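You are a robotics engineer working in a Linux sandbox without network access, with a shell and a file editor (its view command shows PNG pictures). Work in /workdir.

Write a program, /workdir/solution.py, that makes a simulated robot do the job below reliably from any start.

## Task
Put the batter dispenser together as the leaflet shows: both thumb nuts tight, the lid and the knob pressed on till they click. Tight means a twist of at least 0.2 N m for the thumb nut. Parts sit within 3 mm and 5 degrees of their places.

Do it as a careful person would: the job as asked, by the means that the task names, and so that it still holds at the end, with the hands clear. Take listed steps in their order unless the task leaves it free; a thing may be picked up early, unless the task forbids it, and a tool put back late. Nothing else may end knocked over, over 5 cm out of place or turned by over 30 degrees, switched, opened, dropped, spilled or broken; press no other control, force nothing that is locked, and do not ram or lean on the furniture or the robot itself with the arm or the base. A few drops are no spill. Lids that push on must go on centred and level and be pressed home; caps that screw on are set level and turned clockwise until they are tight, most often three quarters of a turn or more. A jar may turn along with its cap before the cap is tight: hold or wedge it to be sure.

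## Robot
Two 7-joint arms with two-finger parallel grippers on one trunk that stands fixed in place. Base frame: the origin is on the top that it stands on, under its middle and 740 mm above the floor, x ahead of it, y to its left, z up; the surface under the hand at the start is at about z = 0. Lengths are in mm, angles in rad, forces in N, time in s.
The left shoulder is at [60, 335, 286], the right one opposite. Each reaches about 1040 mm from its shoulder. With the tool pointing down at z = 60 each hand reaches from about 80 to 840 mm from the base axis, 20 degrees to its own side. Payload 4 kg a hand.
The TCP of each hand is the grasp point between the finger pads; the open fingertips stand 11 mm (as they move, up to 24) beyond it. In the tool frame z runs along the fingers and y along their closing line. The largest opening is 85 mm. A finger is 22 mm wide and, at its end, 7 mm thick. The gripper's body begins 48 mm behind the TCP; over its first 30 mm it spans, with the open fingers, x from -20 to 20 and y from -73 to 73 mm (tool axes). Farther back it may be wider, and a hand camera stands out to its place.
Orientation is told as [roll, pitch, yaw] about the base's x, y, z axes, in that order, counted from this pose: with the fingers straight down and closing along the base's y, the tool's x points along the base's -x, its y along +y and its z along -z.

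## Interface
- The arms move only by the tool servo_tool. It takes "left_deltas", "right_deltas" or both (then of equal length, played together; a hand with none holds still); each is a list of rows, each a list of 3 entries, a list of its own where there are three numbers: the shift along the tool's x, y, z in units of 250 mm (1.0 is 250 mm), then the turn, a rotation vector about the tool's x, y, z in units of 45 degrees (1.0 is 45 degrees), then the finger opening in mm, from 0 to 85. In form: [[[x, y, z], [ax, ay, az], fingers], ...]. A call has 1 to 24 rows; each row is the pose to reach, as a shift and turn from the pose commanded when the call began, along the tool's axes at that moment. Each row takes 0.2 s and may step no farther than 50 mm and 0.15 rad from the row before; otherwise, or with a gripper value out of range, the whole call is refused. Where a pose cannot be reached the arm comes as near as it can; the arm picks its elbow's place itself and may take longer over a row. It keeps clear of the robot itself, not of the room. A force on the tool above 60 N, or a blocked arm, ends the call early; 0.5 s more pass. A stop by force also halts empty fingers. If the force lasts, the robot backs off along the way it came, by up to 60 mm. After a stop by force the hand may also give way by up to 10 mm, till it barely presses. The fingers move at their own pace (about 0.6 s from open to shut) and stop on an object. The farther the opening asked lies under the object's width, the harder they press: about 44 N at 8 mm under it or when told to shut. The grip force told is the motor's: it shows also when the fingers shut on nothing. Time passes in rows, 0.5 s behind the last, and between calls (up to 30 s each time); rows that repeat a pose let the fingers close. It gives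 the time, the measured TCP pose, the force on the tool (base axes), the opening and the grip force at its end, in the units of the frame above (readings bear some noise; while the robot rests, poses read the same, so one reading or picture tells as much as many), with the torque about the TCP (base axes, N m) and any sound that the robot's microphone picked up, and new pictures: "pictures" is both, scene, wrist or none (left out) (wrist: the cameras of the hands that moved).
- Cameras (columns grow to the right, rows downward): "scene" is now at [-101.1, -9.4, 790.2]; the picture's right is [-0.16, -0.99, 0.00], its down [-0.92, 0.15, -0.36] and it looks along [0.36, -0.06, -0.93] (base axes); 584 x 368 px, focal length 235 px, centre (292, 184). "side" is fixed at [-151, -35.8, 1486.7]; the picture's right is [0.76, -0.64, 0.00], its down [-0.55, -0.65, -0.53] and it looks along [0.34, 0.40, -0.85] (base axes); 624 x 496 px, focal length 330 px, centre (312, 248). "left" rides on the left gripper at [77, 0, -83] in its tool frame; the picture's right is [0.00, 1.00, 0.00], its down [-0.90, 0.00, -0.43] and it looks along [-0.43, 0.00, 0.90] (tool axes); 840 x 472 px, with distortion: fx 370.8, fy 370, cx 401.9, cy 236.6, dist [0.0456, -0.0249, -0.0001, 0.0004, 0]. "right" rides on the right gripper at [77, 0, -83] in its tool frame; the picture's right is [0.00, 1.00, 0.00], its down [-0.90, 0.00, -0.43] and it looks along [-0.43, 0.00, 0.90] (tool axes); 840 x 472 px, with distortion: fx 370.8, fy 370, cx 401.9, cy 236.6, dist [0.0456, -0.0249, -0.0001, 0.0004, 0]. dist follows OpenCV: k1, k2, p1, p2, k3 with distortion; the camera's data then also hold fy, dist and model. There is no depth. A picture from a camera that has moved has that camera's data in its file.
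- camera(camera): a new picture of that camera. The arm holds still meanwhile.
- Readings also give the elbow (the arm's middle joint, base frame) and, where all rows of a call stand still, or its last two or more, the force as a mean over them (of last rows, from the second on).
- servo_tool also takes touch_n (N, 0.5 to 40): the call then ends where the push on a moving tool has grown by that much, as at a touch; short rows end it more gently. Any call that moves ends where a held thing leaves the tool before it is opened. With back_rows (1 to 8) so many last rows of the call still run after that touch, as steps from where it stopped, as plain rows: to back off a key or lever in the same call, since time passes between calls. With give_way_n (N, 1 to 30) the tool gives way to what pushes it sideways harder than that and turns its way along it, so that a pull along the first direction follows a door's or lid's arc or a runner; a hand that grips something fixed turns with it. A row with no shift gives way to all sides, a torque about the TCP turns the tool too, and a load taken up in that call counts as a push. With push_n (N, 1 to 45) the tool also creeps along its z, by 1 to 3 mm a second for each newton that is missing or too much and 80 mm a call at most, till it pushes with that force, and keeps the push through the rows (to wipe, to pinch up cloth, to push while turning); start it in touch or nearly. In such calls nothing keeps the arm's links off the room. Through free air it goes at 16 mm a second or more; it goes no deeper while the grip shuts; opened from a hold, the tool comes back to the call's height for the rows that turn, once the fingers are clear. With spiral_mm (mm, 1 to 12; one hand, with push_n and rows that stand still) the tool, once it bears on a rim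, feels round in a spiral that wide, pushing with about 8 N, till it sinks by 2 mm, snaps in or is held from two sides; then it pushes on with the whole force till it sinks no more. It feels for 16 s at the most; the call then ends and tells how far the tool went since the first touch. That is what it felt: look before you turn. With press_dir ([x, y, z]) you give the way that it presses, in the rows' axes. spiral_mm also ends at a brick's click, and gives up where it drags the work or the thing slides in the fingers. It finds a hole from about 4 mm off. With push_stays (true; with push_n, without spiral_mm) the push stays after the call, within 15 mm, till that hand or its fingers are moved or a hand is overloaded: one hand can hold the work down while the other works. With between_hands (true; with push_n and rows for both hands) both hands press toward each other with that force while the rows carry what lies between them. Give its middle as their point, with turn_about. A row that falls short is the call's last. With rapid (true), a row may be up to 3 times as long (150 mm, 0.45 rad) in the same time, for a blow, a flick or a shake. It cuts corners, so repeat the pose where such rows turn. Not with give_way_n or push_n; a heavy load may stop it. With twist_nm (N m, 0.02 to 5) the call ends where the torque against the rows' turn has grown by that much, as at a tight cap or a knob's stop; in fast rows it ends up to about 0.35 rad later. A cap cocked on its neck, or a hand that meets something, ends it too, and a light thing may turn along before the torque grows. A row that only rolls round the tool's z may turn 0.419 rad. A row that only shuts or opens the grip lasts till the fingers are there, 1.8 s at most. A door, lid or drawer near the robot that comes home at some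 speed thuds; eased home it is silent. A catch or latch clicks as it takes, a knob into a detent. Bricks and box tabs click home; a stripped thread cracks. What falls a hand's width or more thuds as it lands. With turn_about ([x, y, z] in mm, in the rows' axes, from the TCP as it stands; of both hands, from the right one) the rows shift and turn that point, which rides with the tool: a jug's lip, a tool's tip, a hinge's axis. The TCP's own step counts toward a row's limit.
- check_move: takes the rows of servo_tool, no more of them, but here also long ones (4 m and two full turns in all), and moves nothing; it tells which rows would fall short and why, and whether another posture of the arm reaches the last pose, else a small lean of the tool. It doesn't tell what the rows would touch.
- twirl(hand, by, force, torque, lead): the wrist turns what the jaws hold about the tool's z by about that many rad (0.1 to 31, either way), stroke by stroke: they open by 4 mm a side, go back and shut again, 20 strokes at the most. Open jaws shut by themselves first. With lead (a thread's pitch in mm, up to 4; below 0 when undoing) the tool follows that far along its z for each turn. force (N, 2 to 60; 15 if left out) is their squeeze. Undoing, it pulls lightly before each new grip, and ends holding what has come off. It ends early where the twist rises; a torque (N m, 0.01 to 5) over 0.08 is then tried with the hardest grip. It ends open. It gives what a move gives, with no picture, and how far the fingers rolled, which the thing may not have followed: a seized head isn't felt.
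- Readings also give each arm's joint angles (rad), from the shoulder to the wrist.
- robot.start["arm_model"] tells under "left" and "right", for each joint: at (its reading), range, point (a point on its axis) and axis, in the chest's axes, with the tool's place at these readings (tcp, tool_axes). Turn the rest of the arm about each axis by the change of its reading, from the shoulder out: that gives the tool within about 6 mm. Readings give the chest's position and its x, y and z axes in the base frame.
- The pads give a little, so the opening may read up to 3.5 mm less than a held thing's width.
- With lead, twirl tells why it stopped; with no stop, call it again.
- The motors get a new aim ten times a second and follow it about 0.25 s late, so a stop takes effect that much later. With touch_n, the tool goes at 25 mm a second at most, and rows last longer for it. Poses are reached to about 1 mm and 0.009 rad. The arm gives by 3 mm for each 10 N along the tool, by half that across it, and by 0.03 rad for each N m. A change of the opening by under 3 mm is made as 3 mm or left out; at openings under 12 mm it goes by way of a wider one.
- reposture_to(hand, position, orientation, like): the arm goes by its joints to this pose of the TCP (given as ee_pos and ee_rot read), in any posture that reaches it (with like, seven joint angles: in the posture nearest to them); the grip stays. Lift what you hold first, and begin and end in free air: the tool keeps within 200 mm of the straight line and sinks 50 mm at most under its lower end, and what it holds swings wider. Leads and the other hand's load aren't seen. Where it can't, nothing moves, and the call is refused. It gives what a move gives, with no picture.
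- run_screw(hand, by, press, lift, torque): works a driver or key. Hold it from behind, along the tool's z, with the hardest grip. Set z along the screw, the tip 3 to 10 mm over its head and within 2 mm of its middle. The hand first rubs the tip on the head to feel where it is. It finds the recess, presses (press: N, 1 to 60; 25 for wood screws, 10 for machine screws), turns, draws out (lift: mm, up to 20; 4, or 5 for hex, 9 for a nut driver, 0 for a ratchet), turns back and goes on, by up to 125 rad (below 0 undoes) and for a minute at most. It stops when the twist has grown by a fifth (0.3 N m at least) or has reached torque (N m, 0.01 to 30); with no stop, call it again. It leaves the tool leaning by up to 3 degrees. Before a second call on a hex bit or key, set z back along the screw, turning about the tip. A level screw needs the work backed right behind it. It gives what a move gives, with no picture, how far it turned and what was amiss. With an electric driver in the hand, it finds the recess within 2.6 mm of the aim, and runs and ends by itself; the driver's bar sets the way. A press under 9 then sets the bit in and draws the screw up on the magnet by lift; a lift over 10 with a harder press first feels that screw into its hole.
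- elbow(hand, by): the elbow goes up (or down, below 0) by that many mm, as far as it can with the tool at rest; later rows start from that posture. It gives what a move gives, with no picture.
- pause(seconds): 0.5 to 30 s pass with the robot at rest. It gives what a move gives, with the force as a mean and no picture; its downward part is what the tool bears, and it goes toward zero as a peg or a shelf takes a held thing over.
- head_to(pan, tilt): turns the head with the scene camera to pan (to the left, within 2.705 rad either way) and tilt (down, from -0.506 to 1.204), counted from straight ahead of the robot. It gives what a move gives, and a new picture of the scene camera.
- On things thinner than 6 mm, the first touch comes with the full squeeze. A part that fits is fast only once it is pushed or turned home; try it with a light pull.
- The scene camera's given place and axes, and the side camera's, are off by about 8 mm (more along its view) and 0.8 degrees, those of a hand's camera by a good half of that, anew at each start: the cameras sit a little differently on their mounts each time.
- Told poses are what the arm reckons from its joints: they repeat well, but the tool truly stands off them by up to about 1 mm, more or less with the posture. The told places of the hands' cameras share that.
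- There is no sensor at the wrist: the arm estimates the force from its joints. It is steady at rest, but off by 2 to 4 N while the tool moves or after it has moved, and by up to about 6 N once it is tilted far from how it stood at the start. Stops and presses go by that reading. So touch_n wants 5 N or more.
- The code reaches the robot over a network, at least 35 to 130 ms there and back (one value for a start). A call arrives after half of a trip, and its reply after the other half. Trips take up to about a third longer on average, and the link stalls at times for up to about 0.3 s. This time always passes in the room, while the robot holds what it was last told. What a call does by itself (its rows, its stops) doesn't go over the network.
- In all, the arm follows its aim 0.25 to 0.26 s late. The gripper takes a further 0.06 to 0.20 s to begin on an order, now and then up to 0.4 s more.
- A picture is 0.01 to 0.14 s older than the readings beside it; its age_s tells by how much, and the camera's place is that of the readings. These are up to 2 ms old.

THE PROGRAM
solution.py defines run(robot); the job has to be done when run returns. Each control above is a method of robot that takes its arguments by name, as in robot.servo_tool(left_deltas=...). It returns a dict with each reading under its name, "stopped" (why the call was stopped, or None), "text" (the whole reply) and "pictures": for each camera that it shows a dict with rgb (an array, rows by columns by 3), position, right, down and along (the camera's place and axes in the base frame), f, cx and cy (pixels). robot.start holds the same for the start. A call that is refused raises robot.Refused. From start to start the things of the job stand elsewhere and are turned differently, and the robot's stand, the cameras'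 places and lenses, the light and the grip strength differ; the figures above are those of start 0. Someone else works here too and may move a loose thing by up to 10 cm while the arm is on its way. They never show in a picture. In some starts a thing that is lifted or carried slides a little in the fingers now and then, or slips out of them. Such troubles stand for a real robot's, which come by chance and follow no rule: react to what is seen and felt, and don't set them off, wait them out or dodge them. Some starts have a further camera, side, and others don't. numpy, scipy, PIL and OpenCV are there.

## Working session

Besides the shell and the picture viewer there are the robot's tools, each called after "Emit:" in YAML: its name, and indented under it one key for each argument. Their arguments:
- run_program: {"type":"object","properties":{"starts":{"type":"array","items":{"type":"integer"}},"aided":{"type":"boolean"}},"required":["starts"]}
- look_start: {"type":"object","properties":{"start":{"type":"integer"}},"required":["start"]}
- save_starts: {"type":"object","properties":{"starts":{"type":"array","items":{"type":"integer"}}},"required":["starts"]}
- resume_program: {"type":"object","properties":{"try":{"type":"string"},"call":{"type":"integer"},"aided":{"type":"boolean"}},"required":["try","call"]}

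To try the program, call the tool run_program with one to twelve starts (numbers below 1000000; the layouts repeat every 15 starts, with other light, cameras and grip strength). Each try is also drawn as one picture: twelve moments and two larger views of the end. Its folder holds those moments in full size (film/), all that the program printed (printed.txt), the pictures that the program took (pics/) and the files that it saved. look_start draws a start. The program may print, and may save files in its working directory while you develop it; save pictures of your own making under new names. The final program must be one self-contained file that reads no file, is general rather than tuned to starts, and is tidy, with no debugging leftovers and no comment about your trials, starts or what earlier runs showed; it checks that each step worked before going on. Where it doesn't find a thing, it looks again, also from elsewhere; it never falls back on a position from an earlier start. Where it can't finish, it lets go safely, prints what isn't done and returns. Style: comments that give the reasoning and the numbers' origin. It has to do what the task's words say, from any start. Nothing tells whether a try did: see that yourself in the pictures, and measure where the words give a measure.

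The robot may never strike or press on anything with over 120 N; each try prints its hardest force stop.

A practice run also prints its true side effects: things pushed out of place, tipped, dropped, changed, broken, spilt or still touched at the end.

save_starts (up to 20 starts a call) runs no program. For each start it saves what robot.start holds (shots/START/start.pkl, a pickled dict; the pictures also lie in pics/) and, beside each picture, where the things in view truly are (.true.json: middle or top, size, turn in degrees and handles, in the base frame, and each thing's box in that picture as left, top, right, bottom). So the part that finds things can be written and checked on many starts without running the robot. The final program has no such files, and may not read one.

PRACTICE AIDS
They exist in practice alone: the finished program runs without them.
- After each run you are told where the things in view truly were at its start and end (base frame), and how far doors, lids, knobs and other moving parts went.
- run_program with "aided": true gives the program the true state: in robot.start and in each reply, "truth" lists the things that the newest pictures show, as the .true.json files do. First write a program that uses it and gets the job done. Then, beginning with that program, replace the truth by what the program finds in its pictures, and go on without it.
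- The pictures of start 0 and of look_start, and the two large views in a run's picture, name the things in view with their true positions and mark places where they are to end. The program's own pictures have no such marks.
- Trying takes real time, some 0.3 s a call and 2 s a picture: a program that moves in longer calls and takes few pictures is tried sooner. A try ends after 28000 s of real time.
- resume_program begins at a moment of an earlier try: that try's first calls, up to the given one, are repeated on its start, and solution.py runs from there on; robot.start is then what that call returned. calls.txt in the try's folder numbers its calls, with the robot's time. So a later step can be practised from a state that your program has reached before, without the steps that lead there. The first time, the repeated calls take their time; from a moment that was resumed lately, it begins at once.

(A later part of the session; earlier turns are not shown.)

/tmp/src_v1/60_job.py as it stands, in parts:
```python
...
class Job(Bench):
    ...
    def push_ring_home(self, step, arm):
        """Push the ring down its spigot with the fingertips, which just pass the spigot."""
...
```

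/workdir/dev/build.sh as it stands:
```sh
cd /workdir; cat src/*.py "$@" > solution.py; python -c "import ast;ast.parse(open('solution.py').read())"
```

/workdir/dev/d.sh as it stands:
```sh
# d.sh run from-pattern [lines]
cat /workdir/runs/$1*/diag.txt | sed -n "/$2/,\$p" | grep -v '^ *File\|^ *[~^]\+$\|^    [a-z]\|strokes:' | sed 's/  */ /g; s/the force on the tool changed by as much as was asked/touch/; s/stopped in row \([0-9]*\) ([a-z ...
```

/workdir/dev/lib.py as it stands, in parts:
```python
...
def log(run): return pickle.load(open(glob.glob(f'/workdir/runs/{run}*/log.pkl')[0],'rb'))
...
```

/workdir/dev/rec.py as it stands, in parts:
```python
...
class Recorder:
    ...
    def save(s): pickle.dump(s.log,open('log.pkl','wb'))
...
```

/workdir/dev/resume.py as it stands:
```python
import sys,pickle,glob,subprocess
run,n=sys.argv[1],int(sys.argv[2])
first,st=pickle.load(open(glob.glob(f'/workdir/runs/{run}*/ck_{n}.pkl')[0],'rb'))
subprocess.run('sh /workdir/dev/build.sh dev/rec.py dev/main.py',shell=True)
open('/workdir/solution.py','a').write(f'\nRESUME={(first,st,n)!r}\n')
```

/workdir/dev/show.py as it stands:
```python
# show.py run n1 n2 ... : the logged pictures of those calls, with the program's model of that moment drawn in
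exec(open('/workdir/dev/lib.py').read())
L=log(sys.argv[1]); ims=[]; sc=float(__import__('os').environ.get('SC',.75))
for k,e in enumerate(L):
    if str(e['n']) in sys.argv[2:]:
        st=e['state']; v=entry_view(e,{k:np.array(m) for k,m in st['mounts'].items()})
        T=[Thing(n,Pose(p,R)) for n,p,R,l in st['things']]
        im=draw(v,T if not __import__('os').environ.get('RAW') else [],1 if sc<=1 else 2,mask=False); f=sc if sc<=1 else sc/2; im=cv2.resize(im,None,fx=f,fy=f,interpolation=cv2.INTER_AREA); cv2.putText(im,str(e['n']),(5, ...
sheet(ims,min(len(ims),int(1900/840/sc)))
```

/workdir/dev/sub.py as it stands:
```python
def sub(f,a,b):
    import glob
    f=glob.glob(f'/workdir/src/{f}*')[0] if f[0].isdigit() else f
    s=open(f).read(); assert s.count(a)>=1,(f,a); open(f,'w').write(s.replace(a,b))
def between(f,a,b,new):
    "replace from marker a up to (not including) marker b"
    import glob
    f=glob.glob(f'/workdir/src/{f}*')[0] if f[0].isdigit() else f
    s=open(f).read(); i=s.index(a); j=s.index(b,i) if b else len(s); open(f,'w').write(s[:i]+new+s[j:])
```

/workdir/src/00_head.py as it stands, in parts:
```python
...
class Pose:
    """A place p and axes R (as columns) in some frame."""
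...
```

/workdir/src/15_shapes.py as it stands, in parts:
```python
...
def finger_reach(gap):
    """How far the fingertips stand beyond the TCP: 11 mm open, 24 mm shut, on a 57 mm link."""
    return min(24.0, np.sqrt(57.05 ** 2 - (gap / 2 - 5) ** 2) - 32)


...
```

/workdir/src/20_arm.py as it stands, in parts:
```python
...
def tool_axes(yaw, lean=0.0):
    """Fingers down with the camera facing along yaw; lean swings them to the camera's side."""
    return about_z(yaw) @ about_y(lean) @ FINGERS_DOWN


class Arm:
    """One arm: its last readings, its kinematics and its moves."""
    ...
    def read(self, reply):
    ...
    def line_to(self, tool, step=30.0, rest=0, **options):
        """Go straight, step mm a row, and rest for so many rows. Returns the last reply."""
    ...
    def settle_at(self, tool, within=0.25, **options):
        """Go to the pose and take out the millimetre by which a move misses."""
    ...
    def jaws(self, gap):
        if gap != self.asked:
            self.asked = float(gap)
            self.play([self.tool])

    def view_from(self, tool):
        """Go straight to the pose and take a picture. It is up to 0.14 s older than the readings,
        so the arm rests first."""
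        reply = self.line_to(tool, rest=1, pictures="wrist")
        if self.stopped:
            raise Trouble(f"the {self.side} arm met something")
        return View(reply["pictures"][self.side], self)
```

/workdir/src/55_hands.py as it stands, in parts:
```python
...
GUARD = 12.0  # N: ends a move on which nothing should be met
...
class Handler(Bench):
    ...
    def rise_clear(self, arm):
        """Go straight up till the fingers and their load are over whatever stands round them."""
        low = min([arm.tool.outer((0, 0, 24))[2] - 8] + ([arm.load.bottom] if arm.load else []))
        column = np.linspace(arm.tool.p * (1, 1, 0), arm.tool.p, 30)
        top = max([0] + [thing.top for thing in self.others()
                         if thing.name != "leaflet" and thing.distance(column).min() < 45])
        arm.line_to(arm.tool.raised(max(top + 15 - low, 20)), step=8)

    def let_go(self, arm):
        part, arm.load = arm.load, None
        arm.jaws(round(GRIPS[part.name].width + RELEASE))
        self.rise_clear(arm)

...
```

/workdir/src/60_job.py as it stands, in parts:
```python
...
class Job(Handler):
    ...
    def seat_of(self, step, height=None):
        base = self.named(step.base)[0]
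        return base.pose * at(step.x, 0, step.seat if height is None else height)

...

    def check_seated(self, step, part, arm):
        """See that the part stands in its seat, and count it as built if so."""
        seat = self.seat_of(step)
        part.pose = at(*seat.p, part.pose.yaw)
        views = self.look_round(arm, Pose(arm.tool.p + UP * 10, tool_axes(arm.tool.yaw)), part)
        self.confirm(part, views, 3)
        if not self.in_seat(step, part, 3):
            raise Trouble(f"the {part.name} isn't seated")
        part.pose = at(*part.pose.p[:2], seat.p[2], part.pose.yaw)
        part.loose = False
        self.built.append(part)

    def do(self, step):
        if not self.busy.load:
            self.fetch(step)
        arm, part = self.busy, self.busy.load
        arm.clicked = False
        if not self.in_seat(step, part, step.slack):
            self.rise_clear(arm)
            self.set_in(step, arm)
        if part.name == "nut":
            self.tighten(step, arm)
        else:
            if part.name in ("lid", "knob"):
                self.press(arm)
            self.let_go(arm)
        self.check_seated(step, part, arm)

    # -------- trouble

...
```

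Emit:
resume_program:
  try: "018_start10"
  call: 112
  aided: true

```text
start 10: the program ran to its end; ended at 437 s after 41 calls; force stops 0; side effects: none; picture: runs/025_start10/film.png
truly, at the start (base frame, mm): dispenser stand middle [375.0, -231.0, 48.0], turned 88.0 degrees; drip tray middle [536.0, -187.0, 9.0], turned 138.0 degrees; drip grid middle [476.0, -31.0, 14.0], turned -80.0 degrees; bridge plate middle [332.0, 56.0, 18.0], turned 81.0 degrees; nozzle middle [491.0, -374.0, 30.0], turned 72.0 degrees; seal ring middle [547.0, 150.0, 4.0], turned -142.0 degrees; hopper middle [315.0, -461.0, 50.0], turned 108.0 degrees; strainer middle [457.0, -540.0, 14.0], turned 80.0 degrees; valve rod middle [577.0, -388.0, 72.0], turned 95.0 degrees; spring middle [468.0, -680.0, 16.0], turned -86.0 degrees; thumb nut middle [616.0, -29.0, 9.0], turned -106.0 degrees; thumb nut middle [446.0, 92.0, 9.0], turned -157.0 degrees; hopper lid middle [246.0, -594.0, 17.0], turned 15.0 degrees; lift knob middle [389.0, -81.0, 14.0], turned 85.0 degrees; drying block middle [581.0, -433.0, 15.0], turned 95.0 degrees; wooden rest middle [332.0, 56.0, 7.0], turned 81.0 degrees
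truly, at the end (base frame, mm): dispenser stand middle [375.0, -231.0, 48.0], turned 88.0 degrees; drip tray middle [536.0, -187.0, 9.0], turned 138.0 degrees; drip grid middle [476.0, -31.0, 14.0], turned -80.0 degrees; bridge plate middle [376.0, -230.0, 82.0], turned 88.0 degrees; nozzle middle [376.0, -229.0, 90.0], turned 56.0 degrees; seal ring middle [376.0, -230.0, 110.0], turned 175.0 degrees; hopper middle [315.0, -461.0, 50.0], turned 108.0 degrees; strainer middle [457.0, -540.0, 14.0], turned 80.0 degrees; valve rod middle [577.0, -388.0, 72.0], turned 95.0 degrees; spring middle [468.0, -680.0, 16.0], turned -86.0 degrees; thumb nut middle [616.0, -29.0, 9.0], turned -106.0 degrees; thumb nut middle [446.0, 92.0, 9.0], turned -157.0 degrees; hopper lid middle [246.0, -594.0, 17.0], turned 15.0 degrees; lift knob middle [389.0, -81.0, 14.0], turned 85.0 degrees; drying block middle [581.0, -433.0, 15.0], turned 95.0 degrees
ring: the ring isn't seated; trying again
ring: no grip reaches the ring; trying again
ring: no grip reaches the ring; trying again
ring: no grip reaches the ring; trying again
ring: no grip reaches the ring; trying again
ring: no grip reaches the ring; trying again
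ring: no grip reaches the ring; trying again
FAILED after 2 Trouble('no grip reaches the ring')
real 248 cpu 187
```

```bash
cd /workdir && sh dev/d.sh 025_start10 "== step 6" 120
```

```text
== step 6 ring call 112 t 221 real 0
 [118] confirm ring x2 sup 0.87/0.87 moved [-0.7 0 0.2] [0 0 0] at [547.3 149.8 0.2] err [0.3 -0.2 0.2]
 [119] take ring x1 sup 0.89 moved [-0.2 -0.3 -0.1] [0 0 0] at [547.1 149.5 0.1] err [0.1 -0.5 0.1]
 [119] confirm ring x3 sup 0.86/0.85 moved [0 -0.1 0.1] [0 0 0] at [547.3 149.7 0.3] err [0.3 -0.3 0.3]
 [124] took ring right lean 0 gap 10.8
 [128] check_load ring x1 sup 0.83/0.85 moved [0.2 0 0.4] [0 0 0] at [317.5 -196.2 145.3] err [-0.5 -0.2 0.3] truetilt 1
 [129] check_load ring x1 sup 0.80/0.82 moved [0.1 0 0 ] [0 -0.1 0 ] at [370.2 -277.4 145.2] err [0.2 -0.4 0.2] truetilt 1
 [129] sight_base nozzle x2 sup 0.69 moved [0 0 0.1] [0 0 0] at [376.1 -229.1 60.1] err [0.1 -0.1 0.1]
 [132] check_load ring x1 sup 0.79/0.80 moved [-0.1 0.1 0.1] [-0.1 0 0 ] at [377 -229 125.1] err [0 0 0.1] truetilt 1
 [132] sight_base nozzle x3 sup 0.69 moved [0 0 0] [0 0 0] at [376.1 -229.2 60 ] err [0.1 -0.2 0 ]
 [135] set in, over seat by [0.3 -0.2 21.6]
 [139] confirm ring x2 sup 0.33/0.43 moved [-0.2 0.2 8 ] [5.6 5.5 -1 ] at [375.5 -228.5 104.1] tilt 7.9 err [-0.1 1.1 -2 ] truetilt 16
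 [139] check_seated raised Trouble: the ring isn't seated
== step 6 ring call 141 t 266 real 28
== step 6 ring call 143 t 293 real 60
== step 6 ring call 145 t 321 real 92
== step 6 ring call 147 t 350 real 124
== step 6 ring call 149 t 379 real 157
== step 6 ring call 151 t 408 real 190
== step 6 ring call 153 t 437 real 222
Traceback (most recent call last):
<run_path>.Trouble: no grip reaches the ring
```

```bash
cd /workdir && tail -22 runs/025_start10/calls.txt | head -8; cat > dev/exp6.py <<'EOF'
import os
def run(robot):
    global REC
    REC=r=Recorder(robot); np.set_printoptions(suppress=True,precision=1,linewidth=200)
    arm=Arm(r,'right')
    def tell(s):
        arm.view_from(arm.tool); T={t['name']:t for t in r.truth}
        print(s,'tcp',arm.tool.p,'gap',arm.gap,'sq',arm.squeeze,'|',*[(T[k]['centre'],T[k]['tilt']) for k in('seal ring','nozzle') if k in T])
    rng=np.random.default_rng(int.from_bytes(os.urandom(4),'big')); a=rng.uniform(-1.6,1.6); print('roll',a)
    top=Pose((376.1,-229.2,160),tool_axes(arm.tool.yaw+a))
    try:
        arm.jaws(30); arm.settle_at(top,within=0.4); tell('over')
        d=arm.line_to(Pose((376.1,-229.2,104+24-2),top.R),step=2,touch_n=8); tell('down %s'%bool(d['stopped']))
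        arm.jaws(46); arm.line_to(top); tell('up')
    except Exception: traceback.print_exc()
    r.save()
EOF
sh dev/build.sh dev/rec.py dev/exp6.py
```

```text
132 254.7 s servo_tool
133 255.7 s servo_tool
134 256.5 s servo_tool
135 257.4 s servo_tool
136 258.4 s servo_tool
137 260.0 s servo_tool
138 261.3 s servo_tool
139 263.1 s servo_tool
```

Emit:
resume_program:
  try: "025_start10"
  call: 137
  aided: true

```text
start 10: the program ran to its end; ended at 274 s after 11 calls; force stops 0; side effects: none; picture: runs/026_start10/film.png
truly, at the start (base frame, mm): dispenser stand middle [375.0, -231.0, 48.0], turned 88.0 degrees; drip tray middle [536.0, -187.0, 9.0], turned 138.0 degrees; drip grid middle [476.0, -31.0, 14.0], turned -80.0 degrees; bridge plate middle [332.0, 56.0, 18.0], turned 81.0 degrees; nozzle middle [491.0, -374.0, 30.0], turned 72.0 degrees; seal ring middle [547.0, 150.0, 4.0], turned -142.0 degrees; hopper middle [315.0, -461.0, 50.0], turned 108.0 degrees; strainer middle [457.0, -540.0, 14.0], turned 80.0 degrees; valve rod middle [577.0, -388.0, 72.0], turned 95.0 degrees; spring middle [468.0, -680.0, 16.0], turned -86.0 degrees; thumb nut middle [616.0, -29.0, 9.0], turned -106.0 degrees; thumb nut middle [446.0, 92.0, 9.0], turned -157.0 degrees; hopper lid middle [246.0, -594.0, 17.0], turned 15.0 degrees; lift knob middle [389.0, -81.0, 14.0], turned 85.0 degrees; drying block middle [581.0, -433.0, 15.0], turned 95.0 degrees; wooden rest middle [332.0, 56.0, 7.0], turned 81.0 degrees
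truly, at the end (base frame, mm): dispenser stand middle [375.0, -231.0, 48.0], turned 88.0 degrees; drip tray middle [536.0, -187.0, 9.0], turned 138.0 degrees; drip grid middle [476.0, -31.0, 14.0], turned -80.0 degrees; bridge plate middle [376.0, -230.0, 82.0], turned 88.0 degrees; nozzle middle [376.0, -229.0, 90.0], turned 56.0 degrees; seal ring middle [376.0, -228.0, 100.0], turned 176.0 degrees; hopper middle [315.0, -461.0, 50.0], turned 108.0 degrees; strainer middle [457.0, -540.0, 14.0], turned 80.0 degrees; valve rod middle [577.0, -388.0, 72.0], turned 95.0 degrees; spring middle [468.0, -680.0, 16.0], turned -86.0 degrees; thumb nut middle [616.0, -29.0, 9.0], turned -106.0 degrees; thumb nut middle [446.0, 92.0, 9.0], turned -157.0 degrees; hopper lid middle [246.0, -594.0, 17.0], turned 15.0 degrees; lift knob middle [389.0, -81.0, 14.0], turned 85.0 degrees; drying block middle [581.0, -433.0, 15.0], turned 95.0 degrees; wooden rest middle [332.0, 56.0, 7.0], turned 81.0 degrees
roll 0.04899835149172427
over tcp [ 376.  -229.1  159.3] gap 29.5 sq 0.1 | ([376.0, -230.0, 110.0], 16) ([376.0, -229.0, 90.0], 0)
down False tcp [ 376.9 -229.4  127.2] gap 29.5 sq 0.3 | ([377.0, -228.0, 100.0], 0) ([376.0, -229.0, 90.0], 0)
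up tcp [ 376.  -229.4  159.7] gap 45.5 sq 0.0 | ([376.0, -228.0, 100.0], 0) ([376.0, -229.0, 90.0], 0)
```

Emit:
resume_program:
  try: "025_start10"
  call: 137
  aided: true

```text
start 10: the program ran to its end; ended at 275 s after 11 calls; force stops 0; side effects: none; picture: runs/027_start10/film.png
truly, at the start (base frame, mm): dispenser stand middle [375.0, -231.0, 48.0], turned 88.0 degrees; drip tray middle [536.0, -187.0, 9.0], turned 138.0 degrees; drip grid middle [476.0, -31.0, 14.0], turned -80.0 degrees; bridge plate middle [332.0, 56.0, 18.0], turned 81.0 degrees; nozzle middle [491.0, -374.0, 30.0], turned 72.0 degrees; seal ring middle [547.0, 150.0, 4.0], turned -142.0 degrees; hopper middle [315.0, -461.0, 50.0], turned 108.0 degrees; strainer middle [457.0, -540.0, 14.0], turned 80.0 degrees; valve rod middle [577.0, -388.0, 72.0], turned 95.0 degrees; spring middle [468.0, -680.0, 16.0], turned -86.0 degrees; thumb nut middle [616.0, -29.0, 9.0], turned -106.0 degrees; thumb nut middle [446.0, 92.0, 9.0], turned -157.0 degrees; hopper lid middle [246.0, -594.0, 17.0], turned 15.0 degrees; lift knob middle [389.0, -81.0, 14.0], turned 85.0 degrees; drying block middle [581.0, -433.0, 15.0], turned 95.0 degrees; wooden rest middle [332.0, 56.0, 7.0], turned 81.0 degrees
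truly, at the end (base frame, mm): dispenser stand middle [375.0, -231.0, 48.0], turned 88.0 degrees; drip tray middle [536.0, -187.0, 9.0], turned 138.0 degrees; drip grid middle [476.0, -31.0, 14.0], turned -80.0 degrees; bridge plate middle [376.0, -230.0, 82.0], turned 88.0 degrees; nozzle middle [376.0, -230.0, 90.0], turned 56.0 degrees; seal ring middle [376.0, -230.0, 100.0], turned 176.0 degrees; hopper middle [315.0, -461.0, 50.0], turned 108.0 degrees; strainer middle [457.0, -540.0, 14.0], turned 80.0 degrees; valve rod middle [577.0, -388.0, 72.0], turned 95.0 degrees; spring middle [468.0, -680.0, 16.0], turned -86.0 degrees; thumb nut middle [616.0, -29.0, 9.0], turned -106.0 degrees; thumb nut middle [446.0, 92.0, 9.0], turned -157.0 degrees; hopper lid middle [246.0, -594.0, 17.0], turned 15.0 degrees; lift knob middle [389.0, -81.0, 14.0], turned 85.0 degrees; drying block middle [581.0, -433.0, 15.0], turned 95.0 degrees; wooden rest middle [332.0, 56.0, 7.0], turned 81.0 degrees
roll 0.48268763827682815
over tcp [ 375.6 -229.3  160. ] gap 29.5 sq 0.2 | ([376.0, -230.0, 110.0], 16) ([376.0, -229.0, 90.0], 0)
down False tcp [ 376.5 -229.4  127.4] gap 29.5 sq 0.0 | ([376.0, -230.0, 100.0], 0) ([376.0, -230.0, 90.0], 0)
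up tcp [ 375.9 -228.5  159.9] gap 45.5 sq 0.0 | ([376.0, -230.0, 100.0], 0) ([376.0, -230.0, 90.0], 0)
```

Emit:
resume_program:
  try: "025_start10"
  call: 137
  aided: true

```text
start 10: the program ran to its end; ended at 274 s after 9 calls; force stops 0; side effects: none; picture: runs/028_start10/film.png
truly, at the start (base frame, mm): dispenser stand middle [375.0, -231.0, 48.0], turned 88.0 degrees; drip tray middle [536.0, -187.0, 9.0], turned 138.0 degrees; drip grid middle [476.0, -31.0, 14.0], turned -80.0 degrees; bridge plate middle [332.0, 56.0, 18.0], turned 81.0 degrees; nozzle middle [491.0, -374.0, 30.0], turned 72.0 degrees; seal ring middle [547.0, 150.0, 4.0], turned -142.0 degrees; hopper middle [315.0, -461.0, 50.0], turned 108.0 degrees; strainer middle [457.0, -540.0, 14.0], turned 80.0 degrees; valve rod middle [577.0, -388.0, 72.0], turned 95.0 degrees; spring middle [468.0, -680.0, 16.0], turned -86.0 degrees; thumb nut middle [616.0, -29.0, 9.0], turned -106.0 degrees; thumb nut middle [446.0, 92.0, 9.0], turned -157.0 degrees; hopper lid middle [246.0, -594.0, 17.0], turned 15.0 degrees; lift knob middle [389.0, -81.0, 14.0], turned 85.0 degrees; drying block middle [581.0, -433.0, 15.0], turned 95.0 degrees; wooden rest middle [332.0, 56.0, 7.0], turned 81.0 degrees
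truly, at the end (base frame, mm): dispenser stand middle [375.0, -231.0, 48.0], turned 88.0 degrees; drip tray middle [536.0, -187.0, 9.0], turned 138.0 degrees; drip grid middle [476.0, -31.0, 14.0], turned -80.0 degrees; bridge plate middle [376.0, -230.0, 82.0], turned 88.0 degrees; nozzle middle [376.0, -230.0, 90.0], turned 56.0 degrees; seal ring middle [377.0, -229.0, 100.0], turned 176.0 degrees; hopper middle [315.0, -461.0, 50.0], turned 108.0 degrees; strainer middle [457.0, -540.0, 14.0], turned 80.0 degrees; valve rod middle [577.0, -388.0, 72.0], turned 95.0 degrees; spring middle [468.0, -680.0, 16.0], turned -86.0 degrees; thumb nut middle [616.0, -29.0, 9.0], turned -106.0 degrees; thumb nut middle [446.0, 92.0, 9.0], turned -157.0 degrees; hopper lid middle [246.0, -594.0, 17.0], turned 15.0 degrees; lift knob middle [389.0, -81.0, 14.0], turned 85.0 degrees; drying block middle [581.0, -433.0, 15.0], turned 95.0 degrees; wooden rest middle [332.0, 56.0, 7.0], turned 81.0 degrees
roll 0.7319454706976973
over tcp [ 376.5 -229.3  160. ] gap 29.5 sq 0.1 | ([376.0, -230.0, 110.0], 16) ([376.0, -229.0, 90.0], 0)
down False tcp [ 376.5 -229.2  127.5] gap 29.5 sq 0.1 | ([377.0, -229.0, 100.0], 0) ([376.0, -230.0, 90.0], 0)
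up tcp [ 376.  -229.   160.3] gap 45.5 sq 0.1 | ([377.0, -229.0, 100.0], 0) ([376.0, -230.0, 90.0], 0)
```

```bash
cd /workdir && cat > /tmp/e.py <<'EOF'
exec(open('/workdir/dev/sub.py').read())
sub('60','''    def check_seated(''','''    def push_ring_home(self, step, arm):
        """Push down the ring, which tends to wedge askew, with fingers that just pass the spigot."""
        gap = 30
        arm.jaws(gap)

        def tool_at(height):
            return Pose(self.seat_of(step, height + 8 + finger_reach(gap)).p, tool_axes(arm.tool.yaw))

        arm.settle_at(tool_at(step.entry + 4), within=0.5)
        arm.line_to(tool_at(step.seat - 2), step=2, touch_n=GUARD)
        arm.jaws(48)
        self.rise_clear(arm)

    def check_seated(''')
sub('60','''            self.let_go(arm)
        self.check''','''            self.let_go(arm)
        if part.name == "ring":
            self.push_ring_home(step, arm)
        self.check''')
EOF
python /tmp/e.py; python dev/resume.py 018_start10 112
```

```text
(no output)
```

Emit:
resume_program:
  try: "018_start10"
  call: 112
  aided: true

```text
start 10: the program ran to its end; ended at 479 s after 119 calls; force stops 0; side effects: none; picture: runs/029_start10/film.png
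truly, at the start (base frame, mm): dispenser stand middle [375.0, -231.0, 48.0], turned 88.0 degrees; drip tray middle [536.0, -187.0, 9.0], turned 138.0 degrees; drip grid middle [476.0, -31.0, 14.0], turned -80.0 degrees; bridge plate middle [332.0, 56.0, 18.0], turned 81.0 degrees; nozzle middle [491.0, -374.0, 30.0], turned 72.0 degrees; seal ring middle [547.0, 150.0, 4.0], turned -142.0 degrees; hopper middle [315.0, -461.0, 50.0], turned 108.0 degrees; strainer middle [457.0, -540.0, 14.0], turned 80.0 degrees; valve rod middle [577.0, -388.0, 72.0], turned 95.0 degrees; spring middle [468.0, -680.0, 16.0], turned -86.0 degrees; thumb nut middle [616.0, -29.0, 9.0], turned -106.0 degrees; thumb nut middle [446.0, 92.0, 9.0], turned -157.0 degrees; hopper lid middle [246.0, -594.0, 17.0], turned 15.0 degrees; lift knob middle [389.0, -81.0, 14.0], turned 85.0 degrees; drying block middle [581.0, -433.0, 15.0], turned 95.0 degrees; wooden rest middle [332.0, 56.0, 7.0], turned 81.0 degrees
truly, at the end (base frame, mm): dispenser stand middle [375.0, -231.0, 48.0], turned 88.0 degrees; drip tray middle [536.0, -187.0, 9.0], turned 138.0 degrees; drip grid middle [476.0, -31.0, 14.0], turned -80.0 degrees; bridge plate middle [376.0, -230.0, 82.0], turned 88.0 degrees; nozzle middle [376.0, -229.0, 90.0], turned 55.0 degrees; seal ring middle [376.0, -228.0, 100.0], turned 175.0 degrees; hopper middle [254.0, -441.0, 41.0], turned 114.0 degrees; strainer middle [457.0, -540.0, 14.0], turned 80.0 degrees; valve rod middle [577.0, -388.0, 72.0], turned 95.0 degrees; spring middle [468.0, -680.0, 16.0], turned -86.0 degrees; thumb nut middle [616.0, -29.0, 9.0], turned -106.0 degrees; thumb nut middle [446.0, 92.0, 9.0], turned -157.0 degrees; hopper lid middle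 [246.0, -594.0, 17.0], turned 15.0 degrees; lift knob middle [389.0, -81.0, 14.0], turned 85.0 degrees; drying block middle [581.0, -433.0, 15.0], turned 95.0 degrees
hopper: it left the fingers; trying again
FAILED after 3 Stuck("the hopper isn't to be found")
real 183 cpu 73
```

```bash
cd /workdir && sh dev/d.sh 029_start10 "set in" 120
```

```text
 [140] set in, over seat by [0.1 -0.2 21.4]
 [149] confirm ring x2 sup 0.79/0.79 moved [0.4 1.1 0.2] [0 0 0] at [376.3 -228.1 96.2] err [0.3 -0.1 0.2]
== step 7 hopper call 149 t 277 real 34
 [152] confirm hopper x2 sup 0.69/0.69 moved [0.2 -0.1 0.1] [0 0 0] at [314.8 -460.7 0.1] err [-0.2 0.3 0.1]
 [153] take hopper x1 sup 0.62 moved [-0.3 0.3 -0.1] [0 0 0] at [314.5 -460.4 0 ] err [-0.5 0.6 0 ]
 [153] confirm hopper x3 sup 0.64/0.64 moved [-0.1 0.1 0.1] [0 0 0] at [314.7 -460.6 0.1] err [-0.3 0.4 0.1]
 [158] took hopper right lean 0 gap 5.5
 [161] NOTE stopped (right hand): the held thing left the tool | z 212.0 F [-0.8, 0.4, -1.0] gap 0.0
 [161] set_in raised Slipped: it left the fingers
== step 7 hopper call 163 t 299 real 45
 [173] find hopper 0.39 [303 -422 19] 65 
 [173] find hopper 0.19 [422 -204 35] 65 stand
 [173] find hopper 0.15 [429 -177 130] 90 bridge
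 [185] find hopper 0.32 [301 -425 19] 65 
 [185] find hopper 0.2 [419 -327 35] 65 stand
 [185] find hopper 0.14 [560 -489 74] 90 block
 [185] find hopper 0.0 None None lid
 [185] find hopper 0.24 [347 -172 130] 90 bridge
 [219] find hopper 0.34 [300 -425 19] 65 
 [219] find hopper 0.15 [422 -193 116] 180 stand
 [219] find hopper 0.32 [125 250 47] 90 leaflet
 [219] find hopper 0.07 [564 -496 74] 90 block
 [219] find hopper 0.0 None None lid
 [219] find hopper 0.2 [442 -177 130] 90 bridge
 [219] find hopper 0.27 [468 -40 114] 180 grid
 [231] find hopper 0.29 [299 -422 19] 65 
 [231] find hopper 0.13 [331 -176 116] 180 stand
 [231] find hopper 0.08 [578 -497 74] 90 block
 [231] find hopper 0.0 None None lid
 [231] find hopper 0.13 [336 -186 130] 90 bridge
Traceback (most recent call last):
<run_path>.Stuck: the hopper isn't to be found
```

```bash
cd /workdir && python - <<'EOF'
exec(open('/workdir/dev/lib.py').read())
L=log('029_start10')
for e in L:
    h=[t for t in e['truth'] or [] if t['name']=='hopper']
    if e['n']>160 and h: print(e['n'],e['cam'],h[0]); 
EOF
sed -n 155,165p runs/029_start10/calls.txt; SC=0.75 python dev/show.py 029_start10 166 168 171 173 229 231
```

```text
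164 right {'name': 'hopper', 'centre': [254.0, -441.0, 41.0], 'size': [88.0, 88.0, 100.0], 'yaw': 114.0, 'tilt': 64, 'foot_top_z': [-28.0, 110.0]}
165 right {'name': 'hopper', 'centre': [254.0, -441.0, 41.0], 'size': [88.0, 88.0, 100.0], 'yaw': 114.0, 'tilt': 64, 'foot_top_z': [-28.0, 110.0]}
173 left {'name': 'hopper', 'centre': [254.0, -441.0, 41.0], 'size': [88.0, 88.0, 100.0], 'yaw': 114.0, 'tilt': 64, 'foot_top_z': [-28.0, 110.0]}
174 left {'name': 'hopper', 'centre': [254.0, -441.0, 41.0], 'size': [88.0, 88.0, 100.0], 'yaw': 114.0, 'tilt': 64, 'foot_top_z': [-28.0, 110.0]}
175 left {'name': 'hopper', 'centre': [254.0, -441.0, 41.0], 'size': [88.0, 88.0, 100.0], 'yaw': 114.0, 'tilt': 64, 'foot_top_z': [-28.0, 110.0]}
176 left {'name': 'hopper', 'centre': [254.0, -441.0, 41.0], 'size': [88.0, 88.0, 100.0], 'yaw': 114.0, 'tilt': 64, 'foot_top_z': [-28.0, 110.0]}
184 right {'name': 'hopper', 'centre': [254.0, -441.0, 41.0], 'size': [88.0, 88.0, 100.0], 'yaw': 114.0, 'tilt': 64, 'foot_top_z': [-28.0, 110.0]}
185 right {'name': 'hopper', 'centre': [254.0, -441.0, 41.0], 'size': [88.0, 88.0, 100.0], 'yaw': 114.0, 'tilt': 64, 'foot_top_z': [-28.0, 110.0]}
188 right {'name': 'hopper', 'centre': [254.0, -441.0, 41.0], 'size': [88.0, 88.0, 100.0], 'yaw': 114.0, 'tilt': 64, 'foot_top_z': [-28.0, 110.0]}
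191 right {'name': 'hopper', 'centre': [254.0, -441.0, 41.0], 'size': [88.0, 88.0, 100.0], 'yaw': 114.0, 'tilt': 64, 'foot_top_z': [-28.0, 110.0]}
192 right {'name': 'hopper', 'centre': [254.0, -441.0, 41.0], 'size': [88.0, 88.0, 100.0], 'yaw': 114.0, 'tilt': 64, 'foot_top_z': [-28.0, 110.0]}
193 right {'name': 'hopper', 'centre': [254.0, -441.0, 41.0], 'size': [88.0, 88.0, 100.0], 'yaw': 114.0, 'tilt': 64, 'foot_top_z': [-28.0, 110.0]}
196 right {'name': 'hopper', 'centre': [254.0, -441.0, 41.0], 'size': [88.0, 88.0, 100.0], 'yaw': 114.0, 'tilt': 64, 'foot_top_z': [-28.0, 110.0]}
199 right {'name': 'hopper', 'centre': [254.0, -441.0, 41.0], 'size': [88.0, 88.0, 100.0], 'yaw': 114.0, 'tilt': 64, 'foot_top_z': [-28.0, 110.0]}
200 right {'name': 'hopper', 'centre': [254.0, -441.0, 41.0], 'size': [88.0, 88.0, 100.0], 'yaw': 114.0, 'tilt': 64, 'foot_top_z': [-28.0, 110.0]}
204 right {'name': 'hopper', 'centre': [254.0, -441.0, 41.0], 'size': [88.0, 88.0, 100.0], 'yaw': 114.0, 'tilt': 64, 'foot_top_z': [-28.0, 110.0]}
212 left {'name': 'hopper', 'centre': [254.0, -441.0, 41.0], 'size': [88.0, 88.0, 100.0], 'yaw': 114.0, 'tilt': 64, 'foot_top_z': [-28.0, 110.0]}
213 left {'name': 'hopper', 'centre': [254.0, -441.0, 41.0], 'size': [88.0, 88.0, 100.0], 'yaw': 114.0, 'tilt': 64, 'foot_top_z': [-28.0, 110.0]}
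214 left {'name': 'hopper', 'centre': [254.0, -441.0, 41.0], 'size': [88.0, 88.0, 100.0], 'yaw': 114.0, 'tilt': 64, 'foot_top_z': [-28.0, 110.0]}
215 left {'name': 'hopper', 'centre': [254.0, -441.0, 41.0], 'size': [88.0, 88.0, 100.0], 'yaw': 114.0, 'tilt': 64, 'foot_top_z': [-28.0, 110.0]}
219 left {'name': 'hopper', 'centre': [254.0, -441.0, 41.0], 'size': [88.0, 88.0, 100.0], 'yaw': 114.0, 'tilt': 64, 'foot_top_z': [-28.0, 110.0]}
222 left {'name': 'hopper', 'centre': [254.0, -441.0, 41.0], 'size': [88.0, 88.0, 100.0], 'yaw': 114.0, 'tilt': 64, 'foot_top_z': [-28.0, 110.0]}
223 left {'name': 'hopper', 'centre': [254.0, -441.0, 41.0], 'size': [88.0, 88.0, 100.0], 'yaw': 114.0, 'tilt': 64, 'foot_top_z': [-28.0, 110.0]}
230 right {'name': 'hopper', 'centre': [254.0, -441.0, 41.0], 'size': [88.0, 88.0, 100.0], 'yaw': 114.0, 'tilt': 64, 'foot_top_z': [-28.0, 110.0]}
231 right {'name': 'hopper', 'centre': [254.0, -441.0, 41.0], 'size': [88.0, 88.0, 100.0], 'yaw': 114.0, 'tilt': 64, 'foot_top_z': [-28.0, 110.0]}
155 287.7 s servo_tool
156 288.6 s servo_tool
157 289.4 s servo_tool
158 290.6 s servo_tool
159 291.9 s servo_tool
160 294.4 s reposture_to
161 296.2 s reposture_to
162 297.6 s servo_tool
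163 298.9 s servo_tool
164 301.1 s servo_tool
165 302.6 s servo_tool
```

View /workdir/pics/m.png

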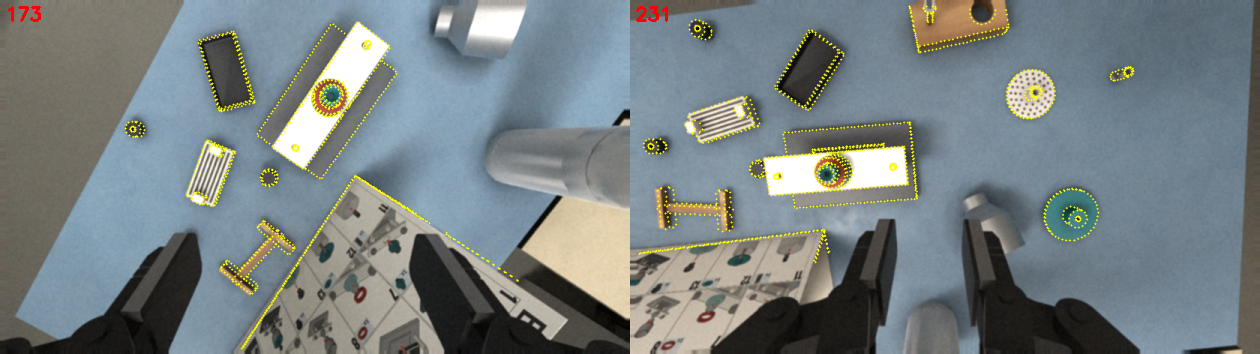

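```bash
cd /workdir && sh dev/build.sh dev/rec.py dev/main.py && echo "SKIP=('tray','grid','nut')" >> solution.py
```

```text
(no output)
```

Emit:
run_program:
  starts: [3,5]
  aided: true

```text
start 3: the program ran to its end; ended at 668 s after 381 calls; force stops 0; side effects: none; picture: runs/030_start3/film.png
truly, at the start (base frame, mm): dispenser stand middle [403.0, 104.0, 48.0], turned -78.0 degrees; drip tray middle [663.0, 347.0, 9.0], turned 74.0 degrees; drip grid middle [677.0, 170.0, 14.0], turned -148.0 degrees; bridge plate middle [518.0, 401.0, 18.0], turned 36.0 degrees; nozzle middle [-37.0, -161.0, 30.0], turned -78.0 degrees; seal ring middle [771.0, 473.0, 4.0], turned 155.0 degrees; hopper middle [224.0, -27.0, 50.0], turned 151.0 degrees; strainer middle [147.0, -234.0, 14.0], turned -49.0 degrees; valve rod middle [348.0, -88.0, 72.0], turned 47.0 degrees; spring middle [147.0, -76.0, 16.0], turned 54.0 degrees; thumb nut middle [546.0, 164.0, 9.0], turned -159.0 degrees; thumb nut middle [781.0, 278.0, 9.0], turned 101.0 degrees; hopper lid middle [89.0, 95.0, 17.0], turned 61.0 degrees; lift knob middle [594.0, 267.0, 14.0], turned 12.0 degrees; leaflet middle [365.0, 506.0, 133.0], turned 38.0 degrees; drying block middle [317.0, -121.0, 15.0], turned 47.0 degrees
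truly, at the end (base frame, mm): dispenser stand middle [403.0, 104.0, 48.0], turned -78.0 degrees; drip tray middle [663.0, 347.0, 9.0], turned 74.0 degrees; drip grid middle [677.0, 170.0, 14.0], turned -148.0 degrees; bridge plate middle [403.0, 103.0, 82.0], turned -77.0 degrees; nozzle middle [403.0, 103.0, 90.0], turned 84.0 degrees; seal ring middle [403.0, 103.0, 100.0], turned -171.0 degrees; hopper middle [403.0, 102.0, 154.0], turned -176.0 degrees; strainer middle [403.0, 103.0, 168.0], turned -68.0 degrees; valve rod middle [403.0, 103.0, 178.0], turned 72.0 degrees; spring middle [404.0, 102.0, 203.0], turned 99.0 degrees; thumb nut middle [546.0, 164.0, 9.0], turned -159.0 degrees; thumb nut middle [781.0, 278.0, 9.0], turned 101.0 degrees; hopper lid middle [403.0, 102.0, 213.0], turned 108.0 degrees; lift knob middle [403.0, 102.0, 252.0], turned -29.0 degrees; leaflet middle [365.0, 506.0, 133.0], turned 38.0 degrees
ALL DONE
real 373 cpu 49

start 5: the program ran to its end; ended at 630 s after 331 calls; force stops 0; side effects: none; picture: runs/030_start5/film.png
truly, at the start (base frame, mm): dispenser stand middle [384.0, 157.0, 48.0], turned 43.0 degrees; drip tray middle [561.0, 239.0, 9.0], turned 55.0 degrees; drip grid middle [639.0, 195.0, 14.0], turned -130.0 degrees; bridge plate middle [533.0, 420.0, 18.0], turned 54.0 degrees; nozzle middle [456.0, -1.0, 30.0], turned -150.0 degrees; seal ring middle [560.0, 86.0, 4.0], turned -160.0 degrees; hopper middle [165.0, 179.0, 50.0], turned 109.0 degrees; strainer middle [196.0, -205.0, 14.0], turned -110.0 degrees; valve rod middle [358.0, -58.0, 72.0], turned 57.0 degrees; thumb nut middle [718.0, 372.0, 9.0], turned 73.0 degrees; thumb nut middle [759.0, 299.0, 9.0], turned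 -113.0 degrees; hopper lid middle [215.0, 10.0, 17.0], turned -176.0 degrees; lift knob middle [656.0, 321.0, 14.0], turned 166.0 degrees; leaflet middle [371.0, 532.0, 133.0], turned 45.0 degrees; drying block middle [333.0, -96.0, 15.0], turned 57.0 degrees; wooden rest middle [533.0, 420.0, 7.0], turned 54.0 degrees
truly, at the end (base frame, mm): dispenser stand middle [384.0, 157.0, 48.0], turned 43.0 degrees; drip tray middle [561.0, 239.0, 9.0], turned 55.0 degrees; drip grid middle [639.0, 195.0, 14.0], turned -130.0 degrees; bridge plate middle [384.0, 157.0, 82.0], turned 43.0 degrees; nozzle middle [385.0, 157.0, 90.0], turned -137.0 degrees; seal ring middle [384.0, 157.0, 100.0], turned -165.0 degrees; hopper middle [385.0, 157.0, 154.0], turned 92.0 degrees; strainer middle [385.0, 157.0, 168.0], turned -71.0 degrees; valve rod middle [384.0, 157.0, 178.0], turned 74.0 degrees; spring middle [85.0, -34.0, 16.0], turned -176.0 degrees; thumb nut middle [718.0, 372.0, 9.0], turned 73.0 degrees; thumb nut middle [759.0, 299.0, 9.0], turned -113.0 degrees; hopper lid middle [215.0, 10.0, 17.0], turned -176.0 degrees; lift knob middle [656.0, 321.0, 14.0], turned 166.0 degrees; leaflet middle [371.0, 532.0, 133.0], turned 45.0 degrees
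spring: the spring isn't where it was; trying again
spring: the spring isn't where it was; trying again
spring: no grip reaches the spring; trying again
spring: no grip reaches the spring; trying again
spring: no grip reaches the spring; trying again
spring: no grip reaches the spring; trying again
spring: no grip reaches the spring; trying again
FAILED after 6 Trouble('no grip reaches the spring')
real 339 cpu 69
```

```bash
cd /workdir && sh dev/d.sh 030_start3 "== step 8" 120 | grep -v " take \| x3 sup"; echo; sh dev/d.sh 030_start5 "== step 9" 80| grep -v " take \| x3 sup"; grep "find spring" runs/030_start5/diag.txt | head -3
```

```text
== step 8 strainer call 207 t 376 real 205
 [213] confirm strainer x2 sup 0.81/0.81 moved [1.1 0.7 -0.2] [0 0 0] at [146.4 -234.2 -0.2] err [-0.6 -0.2 -0.2]
 [219] took strainer left lean 0 gap 18.9
 [224] check_load strainer x1 sup 0.67/0.71 moved [0.9 0.2 -0.1] [0.1 -0.1 0 ] at [335.3 91.8 228.7] err [-0.7 -0.2 -0.3]
 [225] check_load strainer x1 sup 0.72/0.72 moved [0.2 0.1 -0.3] [0 0 0] at [383.5 167.8 229.1] err [-0.5 -0.2 0.1]
 [225] sight_base hopper x2 sup 0.60 moved [0 0.2 -0.4] [0 0 0] at [402.4 102.2 103.6] err [-0.6 0.2 -0.4]
 [229] check_load strainer x1 sup 0.68/0.67 moved [0 0 0] [0 0 0] at [402.8 101.9 208.8] err [-0.2 -0.1 -0.2]
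 [235] NOTE r17: touch | z 190.8 F [0.0, -0.2, 0.9] gap 18.9
 [235] set in, over seat by [-0.8 -0.1 -0.5]
 [239] confirm strainer x2 sup 0.46/0.53 moved [0 -0.4 -0.7] [0 0 0] at [402.3 101.8 153.3] err [-0.7 -0.2 -0.7]
== step 9 rod call 239 t 424 real 233
 [241] confirm rod x2 sup 0.73/0.73 moved [0 0.2 0 ] [0 0 0] at [347.7 -88.5 0 ] err [-0.3 -0.5 0 ]
 [247] took rod left lean 0 gap 6.9
 [249] check_load rod x1 sup 0.63/0.68 moved [0.2 0.2 0.8] [0.1 -0.1 0 ] at [336.3 91.7 229.6] err [0.2 0.3 0.6]
 [250] check_load rod x1 sup 0.68/0.68 moved [0 0.1 0 ] [0.1 0 0 ] at [413.8 148.2 229.6] err [0 -0.6 0.6]
 [250] sight_base hopper x2 sup 0.64 moved [0 -0.1 -0.2] [0 0 0] at [402.4 102.2 103.8] err [-0.6 0.2 -0.2]
 [253] check_load rod x1 sup 0.62/0.59 moved [-0.1 0 0.2] [0 0 0] at [402.7 102.6 187.5] err [-0.4 -0.4 0.5]
 [260] set in, over seat by [-1.4 0.2 0.4]
 [264] confirm rod x2 sup 0.64/0.65 moved [0 0.1 0 ] [0 0 0] at [402.3 102.2 106 ] err [0.3 -0.8 0 ]
== step 10 spring call 264 t 464 real 260
 [267] confirm spring x2 sup 0.57/0.57 moved [-1.1 0.1 -0.5] [0 0 0] at [146.9 -76.2 -0.5] err [-0.1 -0.2 -0.5]
 [273] took spring left lean 0 gap 14.4
 [277] check_load spring x1 sup 0.50/0.77 moved [0.1 0.2 -1.1] [0.1 -10.9 0 ] at [333 92.9 274.1] tilt 11.1 err [0.5 -0.8 -2.2]
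 [278] check_load spring x1 sup 0.74/0.70 moved [0 0.1 -0.1] [0 -0.1 0 ] at [382 168.4 273.6] tilt 10.9 err [0.5 -0.2 -1.7]
 [278] sight_base rod x2 sup 0.63 moved [-0.3 -0.1 0 ] [-0.1 0.3 0 ] at [401.7 102 106 ] err [0 -0.9 0 ]
 [281] check_load spring x1 sup 0.56/0.62 moved [0 -0.1 0.2] [0 0 0] at [403 102.2 255.3] err [0.2 -0.8 -1.7] truetilt 10
 [287] set in, over seat by [0 0.6 -1.7]
 [291] confirm spring x2 sup 0.63/0.65 moved [1.2 -1 -0.5] [0 0 0] at [403.3 101.3 186.8] err [0.3 0.3 -0.2]
== step 11 lid call 291 t 506 real 288
 mount right [-5.13 0.52 -9.34] [-13.6 -2 0.7]
 [316] confirm lid x2 sup 0.68/0.68 moved [0.9 -0.2 0.4] [0 0 0] at [90 95.9 0.4] err [1 0.8 -0.1]
 [326] took lid right lean 20 gap 30.0
 [331] check_load lid x1 sup 0.68/0.72 moved [-0.3 0.1 -0.2] [0.2 -0.2 0 ] at [297.1 87.7 275.4] err [0.2 0.6 -0.1]
 [332] check_load lid x1 sup 0.72/0.72 moved [-0.1 0 0.1] [0.1 -0.1 0 ] at [461.6 69.8 275.4] tilt 0.8 err [0.4 -0.1 0.9] truetilt 1
 [332] sight_base hopper x2 sup 0.70 moved [-0.3 0.4 0.3] [0 0 0] at [402.7 102.8 104.3] err [-0.3 0.8 0.3]
 [335] check_load lid x1 sup 0.73/0.44 moved [0 0 -0] [0 -0.1 0 ] at [402.6 102 254.3] err [-0.3 -0.1 0.8]
 [341] NOTE r18: touch | z 238.9 F [-1.2, -1.6, 2.8] gap 30.0
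 [341] set in, over seat by [0.4 -0.1 1.4]
 [342] NOTE heard: snap | z 236.3 F [-2.1, -3.7, 19.3] gap 30.0
 [346] confirm lid x2 sup 0.70/0.70 moved [0.2 0 0.2] [0 0 0] at [402.8 102.7 197.2] err [-0.1 -0.3 0.7]
== step 12 knob call 346 t 610 real 340
 [356] confirm knob x2 sup 0.74/0.74 moved [0.3 -0.2 0.2] [0 0 0] at [594.4 266.8 0.2] err [0.4 -0.2 0.2]
 [362] took knob left lean 0 gap 27.9
 [364] check_load knob x1 sup 0.59/0.62 moved [0.3 0.2 0.4] [0 0 0] at [409.7 150.3 276.5] err [-0.2 -0.7 0.5]
 [365] check_load knob x1 sup 0.64/0.65 moved [0.2 0.1 -0.2] [0 0 -0] at [369.4 68.6 274.7] err [-0.6 -0.3 -0.3]
 [365] sight_base lid x2 sup 0.63 moved [-0.4 -0.4 -0.3] [0 0 0] at [402.5 102.4 196.7] err [-0.5 -0.7 0.2]
 [368] check_load knob x1 sup 0.65/0.66 moved [0.1 0.1 -0.1] [0 0 0] at [402.3 102.4 254.7] err [-0.6 -0.7 -0.3]
 [372] NOTE r4: touch | z 274.5 F [-0.4, 1.2, 1.7] gap 27.9
 [372] set in, over seat by [0.7 0.4 0.6]
 [373] NOTE heard: snap | z 272.8 F [0.4, 1.3, 1.2] gap 27.9
 [373] NOTE r10: touch | z 272.8 F [0.4, 1.3, 1.2] gap 27.9
 [377] confirm knob x2 sup 0.68/0.69 moved [0.6 -0.3 -0.4] [0 0 0] at [403.1 102 237.6] err [0.1 0 -0.4]

== step 9 rod call 243 t 448 real 229
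 [245] confirm rod x2 sup 0.74/0.74 moved [-0.6 0.7 0.2] [0 0 0] at [357.4 -58.2 0.2] err [-0.6 -0.2 0.2]
 [251] took rod left lean 0 gap 6.7
 [253] check_load rod x1 sup 0.69/0.73 moved [0.1 0.1 0.2] [0 -0.1 0 ] at [347.2 127.1 230 ] err [-0.4 -0.4 3 ] truetilt 1
 [254] check_load rod x1 sup 0.71/0.81 moved [-0.3 0 -2.6] [-0.1 -0.5 0 ] at [395.5 202.5 226.4] err [-0.2 0 0.4]
 [254] sight_base hopper x2 sup 0.69 moved [0 0.2 -0.1] [0 0 0] at [384.3 156.9 103.9] err [-0.7 -0.1 -0.1]
 [257] check_load rod x1 sup 0.67/0.64 moved [0 0 0.1] [-0.1 0 0 ] at [384.9 157.3 187.2] err [-0.2 -0.7 1.2]
 [264] NOTE r2: touch | z 245.2 F [0.2, 1.1, 0.0] gap 6.7
 [264] set in, over seat by [0.4 1.3 0.9]
 [268] confirm rod x2 sup 0.62/0.63 moved [-0.5 -0.2 0.3] [0 0 0] at [383.8 156.8 106.3] err [-0.2 -0.2 0.3]
== step 10 spring call 268 t 490 real 257
 [275] confirm spring x2 sup 0.01/0.01 moved [-7.5 8.9 0 ] [0 0 0] at [107.9 493.2 0 ] 
== step 10 spring call 277 t 507 real 264
 [287] find spring 0.43 [74 499 7] 90 
 [295] confirm spring x2 sup 0.30/0.30 moved [-3.2 3 -0.4] [0 0 1.6] at [71.4 501.9 6.7] tilt 90.0 err [-2.3 547.2 -9.3]
== step 10 spring call 297 t 546 real 282
 [311] find spring 0.39 [12 436 7] 90 
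 [321] find spring 0.51 [287 320 7] 90 
 [321] find spring 0.71 [296 319 10] 90 leaflet
== step 10 spring call 323 t 601 real 309
== step 10 spring call 325 t 609 real 315
== step 10 spring call 327 t 616 real 322
== step 10 spring call 329 t 623 real 328
== step 10 spring call 331 t 630 real 335
Traceback (most recent call last):
<run_path>.Trouble: no grip reaches the spring

   [36] find spring 0.43 [119. 490.   0.] 0 
   [287] find spring 0.43 [ 74. 499.   7.] 90 
   [311] find spring 0.39 [ 12. 436.   7.] 90 
```

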